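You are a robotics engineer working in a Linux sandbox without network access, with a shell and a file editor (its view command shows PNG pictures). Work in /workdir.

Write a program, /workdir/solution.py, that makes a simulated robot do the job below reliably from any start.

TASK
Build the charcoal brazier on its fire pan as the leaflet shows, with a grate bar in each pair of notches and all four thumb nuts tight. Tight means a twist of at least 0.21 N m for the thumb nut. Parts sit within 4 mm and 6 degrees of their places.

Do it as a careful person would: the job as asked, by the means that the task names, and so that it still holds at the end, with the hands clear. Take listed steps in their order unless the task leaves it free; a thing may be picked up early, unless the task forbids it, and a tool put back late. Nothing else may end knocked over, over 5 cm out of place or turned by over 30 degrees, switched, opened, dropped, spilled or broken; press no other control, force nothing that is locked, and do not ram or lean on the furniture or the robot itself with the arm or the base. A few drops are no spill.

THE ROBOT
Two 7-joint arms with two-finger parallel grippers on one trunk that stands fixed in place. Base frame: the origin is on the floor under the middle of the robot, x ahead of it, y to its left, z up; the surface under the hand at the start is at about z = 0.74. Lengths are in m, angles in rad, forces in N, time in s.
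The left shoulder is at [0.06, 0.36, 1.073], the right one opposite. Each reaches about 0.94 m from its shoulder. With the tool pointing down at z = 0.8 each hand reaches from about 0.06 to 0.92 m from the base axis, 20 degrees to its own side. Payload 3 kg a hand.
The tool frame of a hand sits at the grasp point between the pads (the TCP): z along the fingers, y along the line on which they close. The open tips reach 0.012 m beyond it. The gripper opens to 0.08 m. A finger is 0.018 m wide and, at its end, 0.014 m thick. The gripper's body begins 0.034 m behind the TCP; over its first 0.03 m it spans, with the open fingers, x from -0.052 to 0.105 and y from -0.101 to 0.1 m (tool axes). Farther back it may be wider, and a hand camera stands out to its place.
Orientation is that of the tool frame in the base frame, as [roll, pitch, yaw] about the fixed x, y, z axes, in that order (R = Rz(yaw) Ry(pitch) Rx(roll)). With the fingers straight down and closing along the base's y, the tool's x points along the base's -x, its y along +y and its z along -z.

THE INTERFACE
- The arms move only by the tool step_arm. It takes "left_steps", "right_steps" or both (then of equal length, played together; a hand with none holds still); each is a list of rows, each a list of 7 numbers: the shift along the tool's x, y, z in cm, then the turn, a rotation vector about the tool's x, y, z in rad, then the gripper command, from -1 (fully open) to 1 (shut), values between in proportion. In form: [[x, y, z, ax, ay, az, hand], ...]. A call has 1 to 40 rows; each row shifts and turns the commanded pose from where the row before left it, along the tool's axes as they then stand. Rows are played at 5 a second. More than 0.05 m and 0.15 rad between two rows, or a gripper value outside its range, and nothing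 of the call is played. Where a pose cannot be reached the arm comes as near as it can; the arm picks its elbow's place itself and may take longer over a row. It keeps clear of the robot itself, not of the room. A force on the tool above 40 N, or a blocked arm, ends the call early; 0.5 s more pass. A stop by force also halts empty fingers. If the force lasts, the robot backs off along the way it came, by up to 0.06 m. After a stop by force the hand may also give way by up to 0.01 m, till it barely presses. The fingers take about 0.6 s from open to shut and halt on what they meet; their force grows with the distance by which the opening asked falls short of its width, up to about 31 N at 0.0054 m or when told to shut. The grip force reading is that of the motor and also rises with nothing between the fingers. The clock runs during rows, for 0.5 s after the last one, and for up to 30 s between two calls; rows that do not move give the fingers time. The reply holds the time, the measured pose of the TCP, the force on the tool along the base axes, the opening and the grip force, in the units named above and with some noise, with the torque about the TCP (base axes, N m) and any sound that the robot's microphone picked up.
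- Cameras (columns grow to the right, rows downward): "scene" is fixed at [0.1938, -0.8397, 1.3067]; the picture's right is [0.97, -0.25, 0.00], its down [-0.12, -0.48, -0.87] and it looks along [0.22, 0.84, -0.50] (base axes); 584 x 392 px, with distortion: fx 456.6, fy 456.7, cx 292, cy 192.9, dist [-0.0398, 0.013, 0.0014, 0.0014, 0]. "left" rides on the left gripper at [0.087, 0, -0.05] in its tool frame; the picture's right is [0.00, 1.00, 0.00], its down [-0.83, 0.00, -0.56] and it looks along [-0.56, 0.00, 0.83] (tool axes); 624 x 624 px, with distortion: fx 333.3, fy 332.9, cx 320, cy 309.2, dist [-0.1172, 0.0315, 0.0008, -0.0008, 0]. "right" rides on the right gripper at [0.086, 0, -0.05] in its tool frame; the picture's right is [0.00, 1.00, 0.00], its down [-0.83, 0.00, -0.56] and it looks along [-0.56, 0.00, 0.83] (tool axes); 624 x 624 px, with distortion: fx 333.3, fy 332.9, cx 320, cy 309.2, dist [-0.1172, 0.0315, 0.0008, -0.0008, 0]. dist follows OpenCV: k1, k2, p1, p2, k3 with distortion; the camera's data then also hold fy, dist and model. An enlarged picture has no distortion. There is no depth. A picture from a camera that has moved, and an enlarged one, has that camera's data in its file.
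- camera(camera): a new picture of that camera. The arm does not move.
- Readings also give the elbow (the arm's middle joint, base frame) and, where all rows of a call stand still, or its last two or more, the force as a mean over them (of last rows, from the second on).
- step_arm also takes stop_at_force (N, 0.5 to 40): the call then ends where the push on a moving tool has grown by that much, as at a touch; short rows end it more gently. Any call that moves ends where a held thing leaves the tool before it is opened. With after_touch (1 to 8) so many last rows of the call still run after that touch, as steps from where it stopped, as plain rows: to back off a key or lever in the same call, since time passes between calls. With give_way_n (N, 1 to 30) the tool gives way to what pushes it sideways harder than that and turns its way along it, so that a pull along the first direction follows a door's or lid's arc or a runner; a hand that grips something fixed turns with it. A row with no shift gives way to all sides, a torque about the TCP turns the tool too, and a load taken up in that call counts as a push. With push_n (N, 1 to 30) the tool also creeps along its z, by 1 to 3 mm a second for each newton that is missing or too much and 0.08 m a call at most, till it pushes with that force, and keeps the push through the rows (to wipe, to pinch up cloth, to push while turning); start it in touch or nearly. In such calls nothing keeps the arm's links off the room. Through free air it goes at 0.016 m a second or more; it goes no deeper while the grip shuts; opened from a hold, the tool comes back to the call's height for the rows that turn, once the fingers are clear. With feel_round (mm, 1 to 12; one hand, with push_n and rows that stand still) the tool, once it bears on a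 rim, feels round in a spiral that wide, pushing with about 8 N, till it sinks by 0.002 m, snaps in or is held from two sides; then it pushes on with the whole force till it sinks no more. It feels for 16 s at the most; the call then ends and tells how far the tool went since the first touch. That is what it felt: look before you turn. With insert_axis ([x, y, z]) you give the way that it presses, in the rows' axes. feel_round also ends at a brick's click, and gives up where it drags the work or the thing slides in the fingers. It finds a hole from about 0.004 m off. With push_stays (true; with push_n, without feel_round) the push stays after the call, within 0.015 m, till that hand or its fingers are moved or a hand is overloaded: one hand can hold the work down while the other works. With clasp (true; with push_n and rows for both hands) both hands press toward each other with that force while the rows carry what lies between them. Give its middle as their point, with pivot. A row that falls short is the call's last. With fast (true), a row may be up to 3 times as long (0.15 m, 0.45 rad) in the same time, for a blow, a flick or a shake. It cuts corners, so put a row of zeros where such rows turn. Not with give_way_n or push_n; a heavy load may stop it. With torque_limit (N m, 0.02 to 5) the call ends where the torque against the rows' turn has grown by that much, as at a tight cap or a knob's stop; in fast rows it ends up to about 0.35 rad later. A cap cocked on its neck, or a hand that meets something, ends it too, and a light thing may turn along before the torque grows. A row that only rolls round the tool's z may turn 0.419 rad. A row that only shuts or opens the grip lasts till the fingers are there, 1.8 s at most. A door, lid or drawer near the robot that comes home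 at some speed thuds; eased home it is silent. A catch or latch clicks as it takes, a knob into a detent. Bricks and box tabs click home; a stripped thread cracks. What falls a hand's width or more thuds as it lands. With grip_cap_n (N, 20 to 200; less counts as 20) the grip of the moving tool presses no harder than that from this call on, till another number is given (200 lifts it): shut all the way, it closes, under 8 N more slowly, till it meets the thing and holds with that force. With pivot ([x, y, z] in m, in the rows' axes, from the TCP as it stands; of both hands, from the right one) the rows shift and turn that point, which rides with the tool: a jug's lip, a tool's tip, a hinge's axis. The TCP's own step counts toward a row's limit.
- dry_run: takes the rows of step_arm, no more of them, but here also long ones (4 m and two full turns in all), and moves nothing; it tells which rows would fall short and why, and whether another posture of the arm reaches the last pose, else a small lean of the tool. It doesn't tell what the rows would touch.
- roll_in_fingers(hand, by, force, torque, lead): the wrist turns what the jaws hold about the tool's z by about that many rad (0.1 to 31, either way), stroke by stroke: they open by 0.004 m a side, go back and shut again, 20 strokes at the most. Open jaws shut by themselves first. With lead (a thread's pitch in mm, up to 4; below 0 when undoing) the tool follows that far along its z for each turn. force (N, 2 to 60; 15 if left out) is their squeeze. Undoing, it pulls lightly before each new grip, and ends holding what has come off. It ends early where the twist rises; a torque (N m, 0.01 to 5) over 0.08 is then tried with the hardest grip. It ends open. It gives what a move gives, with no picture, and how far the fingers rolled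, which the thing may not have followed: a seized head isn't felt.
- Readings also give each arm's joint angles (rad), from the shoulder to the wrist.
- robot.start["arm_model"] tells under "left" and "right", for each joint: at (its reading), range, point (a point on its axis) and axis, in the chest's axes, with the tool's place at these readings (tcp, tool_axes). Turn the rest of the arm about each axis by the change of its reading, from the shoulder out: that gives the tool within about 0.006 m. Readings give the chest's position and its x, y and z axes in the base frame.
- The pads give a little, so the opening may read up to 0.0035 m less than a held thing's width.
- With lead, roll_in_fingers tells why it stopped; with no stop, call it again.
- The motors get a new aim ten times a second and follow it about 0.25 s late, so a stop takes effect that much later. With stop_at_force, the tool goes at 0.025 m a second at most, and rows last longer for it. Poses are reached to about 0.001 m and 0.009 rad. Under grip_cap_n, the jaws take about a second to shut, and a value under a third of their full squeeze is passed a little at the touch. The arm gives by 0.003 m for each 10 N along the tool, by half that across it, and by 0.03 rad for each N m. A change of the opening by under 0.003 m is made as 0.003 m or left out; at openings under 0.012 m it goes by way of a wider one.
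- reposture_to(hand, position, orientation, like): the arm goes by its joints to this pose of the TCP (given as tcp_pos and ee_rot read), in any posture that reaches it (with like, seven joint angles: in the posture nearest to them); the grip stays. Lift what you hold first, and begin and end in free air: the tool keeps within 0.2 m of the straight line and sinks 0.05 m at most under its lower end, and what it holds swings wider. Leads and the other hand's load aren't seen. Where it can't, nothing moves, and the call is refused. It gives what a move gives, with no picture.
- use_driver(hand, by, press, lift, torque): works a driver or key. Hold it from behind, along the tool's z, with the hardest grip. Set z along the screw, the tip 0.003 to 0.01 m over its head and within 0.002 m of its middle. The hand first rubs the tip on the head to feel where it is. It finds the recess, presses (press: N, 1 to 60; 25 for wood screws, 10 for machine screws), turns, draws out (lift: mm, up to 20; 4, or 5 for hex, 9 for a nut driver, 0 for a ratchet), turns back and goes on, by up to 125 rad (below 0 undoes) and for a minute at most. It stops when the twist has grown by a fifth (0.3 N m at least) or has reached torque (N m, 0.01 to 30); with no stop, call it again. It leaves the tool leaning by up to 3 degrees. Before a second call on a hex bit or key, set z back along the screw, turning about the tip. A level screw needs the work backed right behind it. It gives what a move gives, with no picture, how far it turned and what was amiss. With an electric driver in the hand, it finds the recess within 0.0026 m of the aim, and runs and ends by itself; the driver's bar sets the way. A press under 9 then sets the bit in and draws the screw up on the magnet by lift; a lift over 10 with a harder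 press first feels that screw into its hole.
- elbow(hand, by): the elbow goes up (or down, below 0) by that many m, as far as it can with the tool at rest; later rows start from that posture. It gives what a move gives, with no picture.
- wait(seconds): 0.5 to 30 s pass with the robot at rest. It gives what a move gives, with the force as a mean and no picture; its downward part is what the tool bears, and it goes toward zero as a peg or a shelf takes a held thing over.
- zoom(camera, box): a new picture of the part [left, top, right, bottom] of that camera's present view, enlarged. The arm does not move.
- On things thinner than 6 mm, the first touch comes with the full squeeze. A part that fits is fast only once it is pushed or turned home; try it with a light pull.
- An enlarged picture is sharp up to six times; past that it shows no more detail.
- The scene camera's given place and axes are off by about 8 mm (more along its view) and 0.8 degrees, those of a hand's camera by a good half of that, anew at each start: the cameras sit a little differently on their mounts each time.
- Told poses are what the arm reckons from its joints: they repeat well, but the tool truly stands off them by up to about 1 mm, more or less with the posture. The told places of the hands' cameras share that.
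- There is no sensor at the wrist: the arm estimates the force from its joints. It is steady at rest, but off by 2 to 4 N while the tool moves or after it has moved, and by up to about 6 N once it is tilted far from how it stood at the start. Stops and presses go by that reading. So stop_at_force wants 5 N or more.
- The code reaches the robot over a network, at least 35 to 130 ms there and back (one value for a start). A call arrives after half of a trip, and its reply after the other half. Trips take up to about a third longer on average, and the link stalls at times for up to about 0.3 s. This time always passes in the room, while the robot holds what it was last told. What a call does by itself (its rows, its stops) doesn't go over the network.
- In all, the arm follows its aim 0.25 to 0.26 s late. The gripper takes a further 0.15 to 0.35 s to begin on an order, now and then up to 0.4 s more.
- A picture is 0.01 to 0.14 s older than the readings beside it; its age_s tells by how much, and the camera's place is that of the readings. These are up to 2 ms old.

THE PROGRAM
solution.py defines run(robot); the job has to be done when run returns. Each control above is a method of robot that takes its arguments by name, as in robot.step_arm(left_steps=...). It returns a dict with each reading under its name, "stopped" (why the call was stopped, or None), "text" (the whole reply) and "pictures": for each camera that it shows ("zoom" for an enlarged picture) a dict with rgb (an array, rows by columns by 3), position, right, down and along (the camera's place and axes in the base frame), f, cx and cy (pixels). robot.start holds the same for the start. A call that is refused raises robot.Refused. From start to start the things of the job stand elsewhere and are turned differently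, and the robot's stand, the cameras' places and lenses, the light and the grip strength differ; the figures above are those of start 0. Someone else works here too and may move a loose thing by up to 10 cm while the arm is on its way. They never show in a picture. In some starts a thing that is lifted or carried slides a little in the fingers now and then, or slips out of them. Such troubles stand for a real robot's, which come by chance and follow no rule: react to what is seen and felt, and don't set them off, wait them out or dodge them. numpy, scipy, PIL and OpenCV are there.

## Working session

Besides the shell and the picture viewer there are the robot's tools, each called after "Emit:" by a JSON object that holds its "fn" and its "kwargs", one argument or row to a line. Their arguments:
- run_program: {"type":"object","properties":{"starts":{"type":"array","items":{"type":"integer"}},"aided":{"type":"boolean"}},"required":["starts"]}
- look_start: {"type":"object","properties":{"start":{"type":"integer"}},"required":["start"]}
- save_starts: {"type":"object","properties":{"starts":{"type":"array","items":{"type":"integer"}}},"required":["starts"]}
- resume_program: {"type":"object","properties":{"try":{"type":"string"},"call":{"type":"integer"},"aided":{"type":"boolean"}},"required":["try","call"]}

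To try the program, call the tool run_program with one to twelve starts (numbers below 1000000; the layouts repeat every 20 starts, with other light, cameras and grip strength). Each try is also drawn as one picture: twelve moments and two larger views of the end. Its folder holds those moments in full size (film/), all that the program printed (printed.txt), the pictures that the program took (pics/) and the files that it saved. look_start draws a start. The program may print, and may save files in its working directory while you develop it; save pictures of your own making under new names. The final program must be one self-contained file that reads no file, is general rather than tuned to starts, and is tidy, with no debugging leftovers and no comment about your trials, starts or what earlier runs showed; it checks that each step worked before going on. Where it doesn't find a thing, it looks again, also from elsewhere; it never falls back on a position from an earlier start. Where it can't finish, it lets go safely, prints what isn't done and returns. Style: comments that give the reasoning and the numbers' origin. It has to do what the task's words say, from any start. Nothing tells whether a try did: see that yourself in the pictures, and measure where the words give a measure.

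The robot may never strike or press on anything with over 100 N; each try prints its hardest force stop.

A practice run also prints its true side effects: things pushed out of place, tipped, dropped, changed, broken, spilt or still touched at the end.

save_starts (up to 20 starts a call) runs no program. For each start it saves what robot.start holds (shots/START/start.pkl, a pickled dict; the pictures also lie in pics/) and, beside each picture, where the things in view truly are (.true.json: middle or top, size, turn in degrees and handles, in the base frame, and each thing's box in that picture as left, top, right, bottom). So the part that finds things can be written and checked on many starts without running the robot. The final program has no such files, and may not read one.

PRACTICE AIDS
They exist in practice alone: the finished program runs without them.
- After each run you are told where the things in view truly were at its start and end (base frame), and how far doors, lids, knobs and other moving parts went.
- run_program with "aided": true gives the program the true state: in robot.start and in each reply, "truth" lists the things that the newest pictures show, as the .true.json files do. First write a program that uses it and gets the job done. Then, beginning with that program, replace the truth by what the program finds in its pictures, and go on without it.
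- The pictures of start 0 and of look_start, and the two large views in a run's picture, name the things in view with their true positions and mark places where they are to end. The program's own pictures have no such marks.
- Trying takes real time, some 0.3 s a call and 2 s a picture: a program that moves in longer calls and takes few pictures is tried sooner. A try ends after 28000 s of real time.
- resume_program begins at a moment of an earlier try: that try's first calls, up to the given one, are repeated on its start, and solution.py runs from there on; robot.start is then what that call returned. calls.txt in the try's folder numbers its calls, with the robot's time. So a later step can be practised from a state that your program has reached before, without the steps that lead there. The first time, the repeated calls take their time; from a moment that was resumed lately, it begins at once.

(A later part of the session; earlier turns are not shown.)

View /workdir/tmp/m.png

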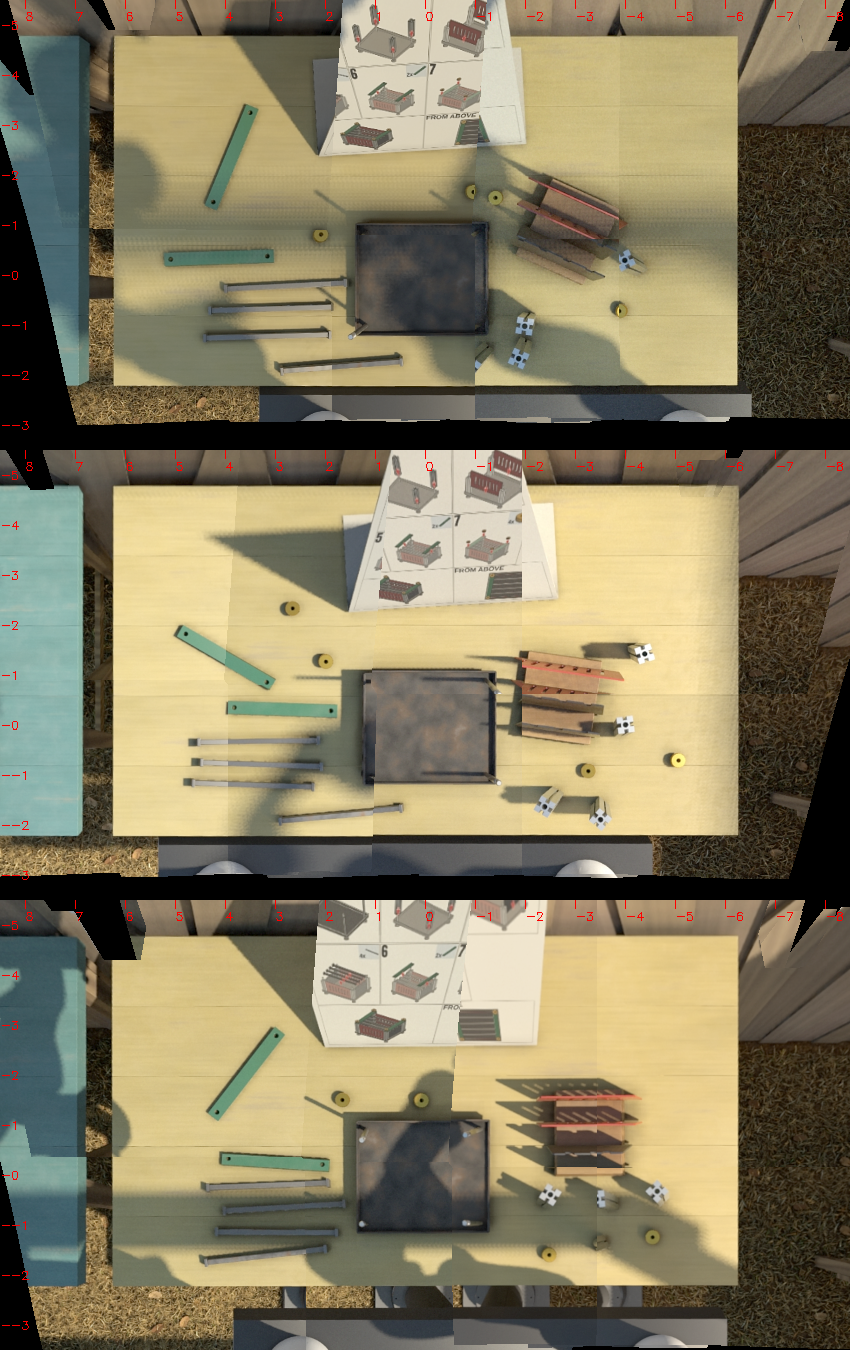

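```bash
cd /workdir && wc -l src/*.py && cat build.sh && cat src/a_base.py src/c_arm.py
```

```text
  281 src/a_base.py
  216 src/b_vision.py
  216 src/c_arm.py
   68 src/d_find.py
   61 src/e_bench.py
  678 src/f_build.py
   15 src/y_run.py
  134 src/z_dev.py
   34 src/z_exp.py
   41 src/z_reach.py
   11 src/z_run1.py
   10 src/z_run2.py
   47 src/z_test.py
 1812 total
#!/bin/bash
cd /workdir; cat src/[a-y]_*.py $1 > solution.py; python3 -c "import ast;ast.parse(open('solution.py').read())"; wc -l solution.py
"""Build the charcoal brazier on its fire pan, in the order of the leaflet.

The hand cameras are first calibrated on the pan's four studs. Each part is then found by
matching its edges, gripped where the hand has room, measured in the fingers, lowered into
its place under a force limit, and looked at again before the next one is fetched.

Lengths are in m, angles in rad. A pose is a 4 x 4 matrix. A part's frame lies in its middle,
x along it and z up. The hand's frame is the tool's, turned over so that z points to the wrist.
"""
import copy
import itertools

import cv2
import numpy as np
from scipy.optimize import least_squares
from scipy.spatial.transform import Rotation

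MM = 0.001
TABLE_Z = 0.74


class Trouble(Exception):
    """A step did not work out; the text says how."""


# ---------------------------------------------------------------- geometry

def pose(x=0.0, y=0.0, z=0.0, yaw=0.0, tilt=0.0, lean=0.0):
    """Turned by yaw about z, then by tilt about the new y, then by lean about the new x."""
    T = np.eye(4)
    T[:3, :3] = Rotation.from_euler("ZYX", [yaw, tilt, lean]).as_matrix()
    T[:3, 3] = x, y, z
    return T


def angles(T):
    return Rotation.from_matrix(T[:3, :3]).as_euler("ZYX")


def yaw_of(T):
    return np.arctan2(T[1, 0], T[0, 0])


def wrap(angle, period=2 * np.pi):
    return (angle + period / 2) % period - period / 2


def inv(T):
    return np.linalg.inv(T)


def apply(T, points):
    return np.asarray(points) @ T[:3, :3].T + T[:3, 3]


def shift(T, offset):
    """The pose moved along the base axes."""
    return pose(*offset) @ T


def nudge(step):
    """The pose (or stack of poses) for [shift, rotation vector]."""
    step = np.asarray(step, float)
    T = np.zeros(step.shape[:-1] + (4, 4))
    T[..., :3, :3] = Rotation.from_rotvec(step[..., 3:]).as_matrix()
    T[..., :3, 3], T[..., 3, 3] = step[..., :3], 1
    return T


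def apart(A, B):
    """Distance and angle between two poses."""
    return np.linalg.norm(A[:3, 3] - B[:3, 3]), Rotation.from_matrix(A[:3, :3].T @ B[:3, :3]).magnitude()


def box(x, y, z):
    """Lower and upper corner, from ranges in mm; one number stands for plus and minus it."""
    return np.array([(-r, r) if np.isscalar(r) else sorted(r) for r in (x, y, z)], float).T * MM


def box_distance(points, bounds):
    """Signed distance of points from a box."""
    out = np.maximum(bounds[0] - points, points - bounds[1])
    return np.linalg.norm(np.maximum(out, 0), axis=-1) + np.minimum(out.max(axis=-1), 0)


def box_hides(points, eye, bounds):
    """Which points the box hides from the eye. It is shrunk so as to spare its own surface."""
    ray = eye - points
    ray = np.where(np.abs(ray) < 1e-9, 1e-9, ray)
    a, b = (bounds[0] + 0.2 * MM - points) / ray, (bounds[1] - 0.2 * MM - points) / ray
    return np.maximum(np.minimum(a, b).max(axis=-1), 0) < np.minimum(np.maximum(a, b).min(axis=-1), 1)


def box_skin(bounds, gap=6 * MM):
    """Points all over the surface of a box."""
    axes = [np.linspace(lo, hi, int((hi - lo) / gap) + 2) for lo, hi in bounds.T]
    grid = np.stack(np.meshgrid(*axes), -1).reshape(-1, 3)
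    return grid[box_distance(grid, bounds) > -1e-9]


# ---------------------------------------------------------------- the parts' shapes

def line(corners, gap, closed=True):
    """Samples [point, tangent] along a polyline given in mm."""
    corners = np.array(corners, float)
    rows = []
    for a, b in zip(corners, np.roll(corners, -1, 0) if closed else corners[1:]):
        length = np.linalg.norm(b - a)
        count = max(1, round(length / gap))
        rows += [np.r_[(a + (b - a) * (i + 0.5) / count) * MM, (b - a) / length] for i in range(count)]
    return np.array(rows)


def ring(radius, z, count, x=0.0):
    """Samples [point, tangent] round a level circle given in mm."""
    t = np.linspace(0, 2 * np.pi, count, endpoint=False)
    return np.c_[(x + radius * np.cos(t)) * MM, radius * np.sin(t) * MM, np.full(count, z * MM),
                 -np.sin(t), np.cos(t), np.zeros(count)]


def oblong(x0, x1, y, z, gap):
    return line([(x0, -y, z), (x1, -y, z), (x1, y, z), (x0, y, z)], gap)


def box_edges(x0, x1, y, z, gap):
    uprights = [line([(u, v, -z), (u, v, z)], gap, False) for u in (x0, x1) for v in (-y, y)]
    return np.vstack([oblong(x0, x1, y, z, gap), oblong(x0, x1, y, -z, gap)] + uprights)


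class Shape:
    """What is known of a kind of thing: its sharp edges, its bulk as boxes, and the turn about
    z after which it looks the same. A round thing has a drum (radius and height of its foot,
    then of its top, in mm), whose outline depends on where it is seen from. The tint (log of red
    and of blue over green) is given where edges alone could be taken for a shadow's. seen is the
    score that a close look has to reach. A long part has the edges of its end at -x listed apart."""

    def __init__(self, name, edges, boxes, period, drum=None, tint=None, seen=0.45, end=None):
        self.name, self.edges, self.boxes = name, np.vstack(edges), boxes
        self.period, self.drum, self.tint, self.seen = period, drum, tint, seen
        self.end = end and np.vstack(end)
        self.half = np.abs(boxes).max(axis=(0, 1))
        self.skin = np.vstack([box_skin(b) for b in boxes])
        if drum:
            self.skin = self.skin[np.hypot(*self.skin[:, :2].T) < 1.15 * drum[0] * MM]

    def with_edges(self, edges):
        other = copy.copy(self)
        other.edges = edges
        return other

    def seen_from(self, eye):
        """The edge samples that the thing does not itself hide from an eye in its own frame."""
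        if self.drum:
            radius, bottom, top_radius, top = self.drum
            side = np.array([-eye[1], eye[0]]) / np.hypot(*eye[:2])
            foot = ring(radius, bottom, 32)
            flanks = [line([(*u * radius, bottom), (*u * top_radius, top)], 2.5, False) for u in (side, -side)]
            return np.vstack([self.edges, foot[foot[:, :2] @ eye[:2] > (radius * MM) ** 2]] + flanks)
        hidden = np.any([box_hides(self.edges[:, :3], eye, b) for b in self.boxes], axis=0)
        return self.edges[~hidden]


def moved(edges, T):
    return np.c_[apply(T, edges[:, :3]), edges[:, 3:] @ T[:3, :3].T]


def post_shape():
    """26 mm square, 90 mm tall, bore 9 mm. Each face has a groove 6 mm deep and 3.7 mm wide,
    which flares to 7 mm at both ends."""
    face = [line([(13, -13, 45), (13, -3.5, 45), (7, -3.5, 45), (7, 3.5, 45), (13, 3.5, 45), (13, 13, 45)], 2, False),
            line([(13, -13, 45), (13, -13, -45), (13, -1.85, -45), (13, -1.85, 41)], 6, False),
            line([(13, 13, -45), (13, 1.85, -45), (13, 1.85, 41)], 6, False)]
    faces = [moved(np.vstack(face), pose(yaw=i * np.pi / 2)) for i in range(4)]
    return Shape("post", faces + [ring(4.5, 45, 16)], [box(13, 13, 45)], np.pi / 2)


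def plate_shape(name, half, notches=(), vents=()):
    """2.5 mm sheet, 86 mm tall, corners cut by 3 mm. Notches are 11 mm wide and 10.5 mm deep and
    flare by 2 mm; vents are 8 mm wide."""
    top = [(-half, 40), (3 - half, 43)]
    for x in notches:
        top += [(x - 7.5, 43), (x - 5.5, 40), (x - 5.5, 32.5), (x + 5.5, 32.5), (x + 5.5, 40), (x + 7.5, 43)]
    top += [(half - 3, 43), (half, 40)]
    outline = top + [(half, -40), (half - 3, -43), (3 - half, -43), (-half, -40)]
    edges = [line([(x, y, z) for x, z in outline], 4) for y in (-1.25, 1.25)]
    edges += [line([(x, -1.25, z), (x, 1.25, z)], 0.8, False) for x, z in top]
    edges += [line([(x + u, y, -17), (x + u, y, 17)], 11, False) for x in vents for u in (-4, 4) for y in (-1.25, 1.25)]
    ends = [3 - half] + [x + u for x in notches for u in (-7.5, 7.5)] + [half - 3]
    teeth = [box(span, 1.25, (32, 43)) for span in zip(ends[::2], ends[1::2])]
    end = [line([(8 - half, y, 43), (3 - half, y, 43), (-half, y, 40)], 0.7, False) for y in (-1.25, 1.25)]
    end += [line([(-half, -1.25, 40), (-half, 1.25, 40)], 0.2, False)]
    # Crosswise samples beyond the end count against any place where the long edges go on.
    end += [line([(-half - x, y - 0.1, 40), (-half - x, y + 0.1, 40)], 1, False) for x in range(2, 7) for y in (-1.25, 1.25)]
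    return Shape(name, edges, [box(half, 1.25, (-43, 32.5))] + teeth, np.pi, seen=0.27, end=end)


# All sizes were measured in pictures of the parts, rectified with a calibrated camera.
NOTCHES = (-60, -20, 20, 60)
POST = post_shape()
WIND = plate_shape("vented wind plate", 107, vents=range(-72, 73, 24))
SIDE = plate_shape("notched side plate", 87, notches=NOTCHES)
BAR = Shape("grate bar", [box_edges(-118, 118, 5, 5, 6), box_edges(-124, -118, 8, 8, 3), box_edges(118, 124, 8, 8, 3)],
            [box(118, 5, 5), box((-124, -118), 8, 8), box((118, 124), 8, 8)], np.pi, tint=(0, 0),
            end=[oblong(-124, -118, 8, 8, 1)])
RAIL = Shape("top rail", [box_edges(-108, 108, 13, 4, 5), ring(4.7, 4, 16, -95), ring(4.7, 4, 16, 95)],
             [box(108, 13, 4)], np.pi, tint=(-0.5, -0.27), end=[ring(4.7, 4, 40, -95)])
# A nut's knurled head is a cone, which hides the collar that it stands on.
NUT = Shape("thumb nut", [ring(12.9, 7, 40), ring(4.3, 7, 24)], [box(14, 14, 7)], 0, drum=(13.8, -2.3, 12.9, 7))
# A stud's frame lies in its tip: a flat of 6 mm, chamfered to 8 mm, then the bright thread.
STUD = Shape("stud", [ring(3, 0, 40), ring(4, -1, 16)], [box(4, 4, (-114, 0))], 0, drum=(4, -14, 4, -1))
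# The pan's frame lies on the table under its middle, y along its longer side.
PAN = Shape("fire pan", [oblong(-114, 114, 134, 31, 6)], [box(114, 134, (0, 24))]
            + [box((s * 110, s * 114), 134, (0, 31)) for s in (-1, 1)]
            + [box(114, (s * 130, s * 134), (0, 31)) for s in (-1, 1)], np.pi)
STUD_XY = np.array([(-95, -115), (-95, 115), (95, -115), (95, 115)]) * MM
STUD_TOP = 138 * MM
PAN_FLOOR = 24 * MM
# The rack's frame lies on the table too; its four slots are 45 mm apart and end 8 mm above it.
RACK = Shape("rack", [oblong(-70, 70, 85.5, 22, 6)], [box(70, 85.5, (0, 22))], 2 * np.pi)
SLOTS = [(shape, pose(0, y * MM, 51 * MM)) for shape, y in ((SIDE, -67.5), (SIDE, -22.5), (WIND, 22.5), (WIND, 67.5))]
# The leaflet is an A3 card that stands on its long edge, 55 degrees steep.
LEAFLET = Shape("leaflet", [oblong(-148.5, 148.5, 210, 0, 12)], [box(148.5, 210, (-2, 0))], 2 * np.pi)
LEAFLET_STANCE = pose(tilt=np.radians(-55)) @ pose(0.1485)


def group(name, members, period):
    """One shape made of several, each given with its pose."""
    boxes = [np.sort(apply(T, bounds), axis=0) for shape, T in members for bounds in shape.boxes]
    return Shape(name, [moved(shape.edges, T) for shape, T in members], boxes, period)


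TOPPLED = pose(tilt=np.pi / 2)
FALLEN = group("fallen post", [(POST, TOPPLED)], np.pi)


class Thing:
    """A shape at a pose in the base frame."""

    def __init__(self, shape, T):
        self.shape, self.T = shape, T

    @property
    def at(self):
        return self.T[:3, 3]

    def hides(self, points, eye):
        back = inv(self.T)
        points, eye = apply(back, points), apply(back, eye)
        return np.any([box_hides(points, eye, b) for b in self.shape.boxes], axis=0)

    def distance(self, points):
        points = apply(inv(self.T), points)
        return np.min([box_distance(points, b) for b in self.shape.boxes], axis=0)

    def touches(self, other, margin):
        return self.distance(apply(other.T, other.shape.skin)).min() < margin


# The places of the parts in the pan's frame, in the leaflet's order. A bar lies 10.5 mm deep in its
# notches, a rail on the 90 mm posts, a nut on the 8 mm rail.
PLACES = [Thing(shape, pose(x, y, PAN_FLOOR + z * MM, yaw)) for shape, spots, z, yaw in (
    (POST, STUD_XY[[3, 1, 2, 0]], 45, 0),
    (WIND, [(95 * MM, 0), (-95 * MM, 0)], 43, np.pi / 2),
    (SIDE, [(0, 115 * MM), (0, -115 * MM)], 43, 0),
    (BAR, [(x * MM, 0) for x in NOTCHES[::-1]], 80.5, np.pi / 2),
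    (RAIL, [(0, -115 * MM), (0, 115 * MM)], 94, 0),
    (NUT, STUD_XY[[1, 3, 2, 0]], 105, 0)) for x, y in spots]


def studs_of(pan):
    return [Thing(STUD, pan.T @ pose(x, y, STUD_TOP)) for x, y in STUD_XY]


def hand_boxes(opening):
    """The hand in its own frame, after the robot's description: the fingers (which thicken
    toward their roots), the body, a box on its back, the camera and the wrist."""
    inner = opening / MM / 2
    fingers = [box(width, (s * inner, s * (inner + thick)), z) for s in (-1, 1)
               for width, thick, z in ((9, 14, (-12, 8)), (10, 21, (8, 20)), (11, 27, (20, 34)))]
    return fingers + [box(31, 102, (34, 135)), box((31, 52), 20, (34, 75)), box((-106, -31), 16, (39, 105)),
                      box(52, 52, (85, 260))]


# ---------------------------------------------------------------- moving

OVER = np.diag([-1.0, 1.0, -1.0])  # from the tool's axes to the hand's and back
OPEN = 0.08
LOW = TABLE_Z + 0.15  # nothing but the leaflet stands taller than this
CRUISE = 1.1  # at this height the hand and what it holds pass over everything, the leaflet included
CAMERA = pose(-0.087, 0, 0.05)  # the camera's place on the hand


class Arm:
    """One arm. Its poses are the hand's true ones, as far as the calibration tells them."""

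    def __init__(self, robot, side):
        self.robot, self.side = robot, side
        self.sign = 1 if side == "left" else -1
        self.model = robot.start["arm_model"][side]
        self.chest = np.array(robot.start["chest position"])
        self.shoulder = self.chest + self.model["point"][0]
        self.errors = np.zeros(14)
        self.held = None  # the thing in the fingers, with its pose in the hand's frame
        self.gripped = 0.0  # the opening when it was taken
        self.read(robot.start)
        self.asked = min(self.opening, OPEN)

    def read(self, reply):
        self.told = np.eye(4)
        self.told[:3, :3] = Rotation.from_euler("xyz", reply[self.side + "_ee_rot"]).as_matrix() @ OVER
        self.told[:3, 3] = reply[self.side + "_tcp_pos"]
        self.joints = np.array(reply[self.side + "_joint angles"])
        self.opening = reply[self.side + "_width"]
        self.force = np.array(reply[self.side + "_contact_force"])
        self.torque = np.array(reply[self.side + "_ft_torque"])
        return reply

    def joint_axes(self):
        """For each joint, the [shift, turn] in the base frame that one radian of it gives the hand;
        last, that of the whole arm standing higher."""
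        T, twists = pose(*self.chest), []
        for axis, point, turn in zip(self.model["axis"], self.model["point"], self.joints - self.model["at"]):
            direction = T[:3, :3] @ axis
            twists.append(np.r_[np.cross(apply(T, point), direction), direction])
            T = T @ pose(*point) @ nudge(np.r_[0, 0, 0, np.array(axis) * turn]) @ inv(pose(*point))
        return np.array(twists + [[0, 0, 1, 0, 0, 0]])

    @property
    def T(self):
        return nudge(self.errors[6:] @ self.joint_axes()) @ self.told

    def wrist_roll(self, T):
        """The last joint's angle from the middle of its range, roughly, for a hand that points down."""
        bearing = np.arctan2(*(T[:3, 3] - self.shoulder)[1::-1])
        return wrap(self.sign * (yaw_of(T) - bearing) - np.mean(self.model["range"][6]))

    def radius(self, T):
        """How far out from the shoulder the wrist stands, which is 0.21 m behind the grasp point."""
        return np.linalg.norm((apply(T, [0, 0, 0.21]) - self.shoulder)[:2])

    def crowds(self, T):
        """Whether the wrist could brush the other arm's shoulder, which the dry run does not always tell.
        Their housings stand out by 0.11 and 0.15 m."""
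        return np.linalg.norm(apply(T, [0, 0, 0.21])[:2] - self.shoulder[:2] * [1, -1]) < 0.28

    def strain(self, T):
        """0 for the most comfortable pose, 1 at the ends of the wrist's roll and of the arm's reach."""
        return np.linalg.norm([self.wrist_roll(T) / 2.7, (self.radius(T) - 0.535) / 0.28, 2 * self.crowds(T)], 4)

    def between(self, A, B, stride, swing=0.14):
        """Poses from A to B, A left out. The yaw goes the way round that the wrist allows."""
        turn = angles(B) - angles(A)
        rolled = self.sign * (self.wrist_roll(B) - self.wrist_roll(A))
        turn[0] = rolled + wrap(turn[0] - rolled)
        count = int(max(np.linalg.norm(B[:3, 3] - A[:3, 3]) / stride, np.abs(turn).sum() / swing)) + 1
        return [pose(*(A[:3, 3] + (B[:3, 3] - A[:3, 3]) * k), *(angles(A) + turn * k))
                for k in np.arange(1, count + 1) / count]

    def rows(self, targets, stride, swing=0.14, start=None):
        poses = [self.T if start is None else start]
        for target in targets:
            poses += self.between(poses[-1], target, stride, swing)
        steps = [inv(A) @ B for A, B in zip(poses, poses[1:])]
        return [[*(OVER @ S[:3, 3] * 100), *(OVER @ Rotation.from_matrix(S[:3, :3]).as_rotvec()), self.command()]
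                for S in steps]

    def command(self):
        return 1 - 2 * self.asked / OPEN

    def play(self, rows, **options):
        """Play rows; returns why they were stopped, or None."""
        for first in range(0, len(rows), 40):
            chunk = [[float(value) for value in row] for row in rows[first:first + 40]]
            reply = self.read(self.robot.step_arm(**{self.side + "_steps": chunk}, **options))
            if self.held and self.opening < self.gripped / 2:
                name, self.held = self.held.shape.name, None
                raise Trouble(f"the {name} slipped out of the fingers")
            if reply["stopped"]:
                return reply["stopped"].split(";")[0]
            if "out of reach" in reply["text"]:
                raise Trouble(f"the {self.side} arm could not reach where it was sent")
        return None

    def still(self, count):
        return [[0, 0, 0, 0, 0, 0, self.command()]] * count

    def move(self, *targets, stride=0.04, start=None, **options):
        # The row at rest lets the arm catch up, so that a picture taken next fits the readings.
        stopped = self.play(self.rows(targets, stride, start=start) + self.still(1), **options)
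        if stopped:
            raise Trouble(f"the {self.side} arm was stopped: {stopped}")

    def rise(self, by, stride=0.04):
        self.move(shift(self.T, [0, 0, max(by, 0)]), stride=stride)

    def approach(self, target, heights):
        """Come down over a target in stages. The joints' friction leaves the hand some 0.5 mm off
        after each, now this way and now that, so only the mean of these errors is corrected.
        Returns the pose from which the next rows are to be reckoned."""
        start = self.T
        for count, height in enumerate(heights, 2):
            stage = shift(target, [0, 0, height])
            self.move(stage, stride=5 * MM, start=start, stop_at_force=10)
            error = inv(stage) @ self.T
            start = stage @ nudge(np.r_[error[:3, 3], Rotation.from_matrix(error[:3, :3]).as_rotvec()] / (count - 1))
        return start

    def reaches(self, *targets):
        if any(self.crowds(T) for A, B in zip(targets, targets[1:] + targets[-1:]) for T in self.between(A, B, 0.03)):
            return False
        rows = [[float(value) for value in row] for row in self.rows(targets, 0.3, 0.8)]
        try:
            return "every row is in reach" in self.robot.dry_run(**{self.side + "_steps": rows})["text"]
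        except self.robot.Refused:  # the way is too long to be tried
            return False

    def unwind(self):
        """Go back by the joints to the posture of the start, from wherever the arm is caught."""
        start = self.robot.start
        self.read(self.robot.reposture_to(hand=self.side, position=[*start[self.side + "_tcp_pos"][:2], CRUISE],
                                          orientation=start[self.side + "_ee_rot"], like=start[self.side + "_joint angles"]))

    def grip(self, opening):
        self.asked = opening
        return self.play(self.still(3))

    def roll(self, by, torque):
        """Turn a nut down its thread, stroke by stroke, till it takes that torque; ends open."""
        reply = self.read(self.robot.roll_in_fingers(hand=self.side, by=float(by), force=30, torque=torque, lead=PITCH / MM))
        self.asked = self.opening
        return reply

    def look(self):
        return View(self.robot.camera(camera=self.side)["pictures"][self.side], self)

    def zoom(self, view, points, margin):
        """An enlarged picture of some points and a margin round them, from a view just taken."""
        points = np.reshape(points, (-1, 3))
        size = view.rgb.shape[0]
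        uv = view.project(points).clip(0, size)
        # Past six times there is no more detail.
        half = np.clip(np.ptp(uv, axis=0).max() / 2 + margin * view.scale(points).max(), size / 12, size / 2)
        middle = ((uv.min(0) + uv.max(0)) / 2).clip(half, size - half)
        frame = [int(value) for value in (*(middle - half), *(middle + half))]
        return View(self.robot.zoom(camera=self.side, box=frame)["pictures"]["zoom"], self)


def viewpoint(target, distance, yaw=0.0, tilt=0.0, lean=0.0, up=0.2):
    """The hand's pose that has the target at a distance before the camera, a little above the
    picture's middle, where the fingers do not hide it. The camera looks 0.6 rad off the tool's z."""
    turned = pose(0, 0, 0, yaw, tilt, lean)
    sight = turned[:3, :3] @ [np.sin(0.6 - up), 0, -np.cos(0.6 - up)]
    return shift(turned, np.asarray(target) - distance * sight) @ inv(CAMERA)


def calibrate(arm, pan, sightings):
    """Solve for the errors of the arm's camera and joints, and for the pan's place, such that
    the stud tips fall on the pixels where they were seen. Returns each sighting's misfit."""
    spread = np.r_[np.full(3, 6 * MM), np.full(3, 0.01), np.full(7, 0.002), MM, 0.05, 0.05, 0.2]
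    start = pan.T

    def misfit(x):
        x = x * spread
        pan.T = pose(*(start[:2, 3] + x[14:16]), TABLE_Z, yaw_of(start) + x[16])
        tips = [stud.at for stud in studs_of(pan)]
        rows = []
        for view, index, pixel in sightings:
            view.correct(x[:14])
            rows.append((view.project(tips[index]) - pixel) / view.scale(tips[index]))
        return np.array(rows)

    def cost(x):
        # A sighting is good to about 0.15 mm; one that is far off is a false match and counts little.
        rows = misfit(x) / (0.15 * MM)
        size = np.linalg.norm(rows, axis=1, keepdims=True) + 1e-9
        return np.r_[(rows / size * np.sqrt(2 * soft ** 2 * (np.hypot(1, size / soft) - 1))).ravel(), x]

    x = np.r_[arm.errors, 0, 0, 0] / spread
    for soft in (10, 1):
        x = least_squares(cost, x, max_nfev=25).x
    arm.errors = (x * spread)[:14]
    return np.linalg.norm(misfit(x), axis=1)


def place_pan(pan, sightings):
    """The pan's pose from sightings of its studs, and how many of them agree with it. The height
    is given some play, since the told place of the camera is off by up to 1 mm."""
    def posed(x, rise=0.0):
        return pose(*(pan.at[:2] + x[:2]), TABLE_Z + rise, yaw_of(pan.T) + x[2] / 0.15)

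    def misfit(x):
        tips = [stud.at for stud in studs_of(Thing(PAN, posed(x, x[3])))]
        rows = [(view.project(tips[i]) - pixel) / view.scale(tips[i]) for view, i, pixel in sightings]
        return np.r_[np.ravel(rows), 0.2 * x[3]]

    result = least_squares(misfit, np.zeros(4), loss="soft_l1", f_scale=0.2 * MM, x_scale=MM)
    return posed(result.x), np.sum(np.linalg.norm(result.fun[:-1].reshape(-1, 2), axis=1) < 0.7 * MM)
```

```bash
cd /workdir && cat src/e_bench.py
```

```text
class Bench:
    """What is known to stand where."""

    def __init__(self):
        self.pan = self.leaflet = self.rack = None
        self.loose = []
        self.built = []  # with their poses in the pan's frame
        self.slots = list(SLOTS)  # those whose plate is not built in yet

    def brazier(self, finished=False):
        parts = PLACES if finished else self.built
        return [self.pan] + studs_of(self.pan) + [Thing(part.shape, self.pan.T @ part.T) for part in parts]

    def things(self, but=None, finished=False):
        others = [self.leaflet, self.rack] + self.loose
        return (self.brazier(finished) if self.pan else []) + [thing for thing in others if thing not in (None, but)]

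    def missing(self, shape):
        return sum(place.shape is shape for place in PLACES) - sum(part.shape is shape for part in self.built)

    def note_built(self, part, origin):
        self.built.append(part)
        if part.shape in (WIND, SIDE):
            emptied = min(self.slots, key=lambda slot: apart(self.rack.T @ slot[1], origin)[0])
            self.slots = [slot for slot in self.slots if slot is not emptied]

    def find_plates(self, views):
        """The rack with the plates that are still in it. Their thin edges are easily missed, so the
        rack's last place is tried as well."""
        screens, stack = self.brazier(), group("rack", [(RACK, np.eye(4))] + self.slots, RACK.period)
        places = [(thing.T, mark) for mark, thing in search(views, stack, pose(z=TABLE_Z), 4, screens) if mark > FAINT]
        if self.rack:
            places.append(fit(views, stack, self.rack.T, [5 * MM, 5 * MM, 0, 0, 0, 0.05], screens, step=1.5 * MM))
        if not places:
            return []
        self.rack = Thing(RACK, max(places, key=lambda pair: pair[1])[0])
        plates = [Thing(shape, self.rack.T @ T) for shape, T in self.slots]
        return [plate for plate in plates if score(views, plate.shape, plate.T, screens + [self.rack] + plates, MM / 2) > 0.2]

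    def update(self, views):
        """Find everything but the pan in pictures of the whole table."""
        # The leaflet is read from the robot's side, so it stands somewhere behind the pan.
        foot = pose(self.pan.at[0] + 0.25, self.pan.at[1], TABLE_Z)
        T, mark = fit(views, LEAFLET, foot @ LEAFLET_STANCE, [0.12, 0.22, 0, 0, 0, 0.4], about=foot, step=3 * MM)
        if mark > FAINT:
            self.leaflet = Thing(LEAFLET, T)
        self.loose = self.find_plates(views) if self.slots else []
        for shape, kind in ((POST, POST), (FALLEN, POST), (RAIL, RAIL), (BAR, BAR), (NUT, NUT)):
            count = self.missing(kind) - sum(part.shape is kind for part in self.loose)
            if count:
                found = search(views, shape, pose(z=TABLE_Z + shape.half[2]), count, self.things())
                self.loose += [thing for mark, thing in found if mark > SEEN]


def room(boxes, T, things):
    """The least distance between boxes at a pose and some things."""
    points = apply(inv(T), np.vstack([np.zeros((0, 3))] + [apply(thing.T, thing.shape.skin) for thing in things]))
    near = points[box_distance(points, np.array([np.min(boxes, axis=(0, 1)), np.max(boxes, axis=(0, 1))])) < 0.04]
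    return min(box_distance(near, bounds).min(initial=0.04) for bounds in boxes)
```

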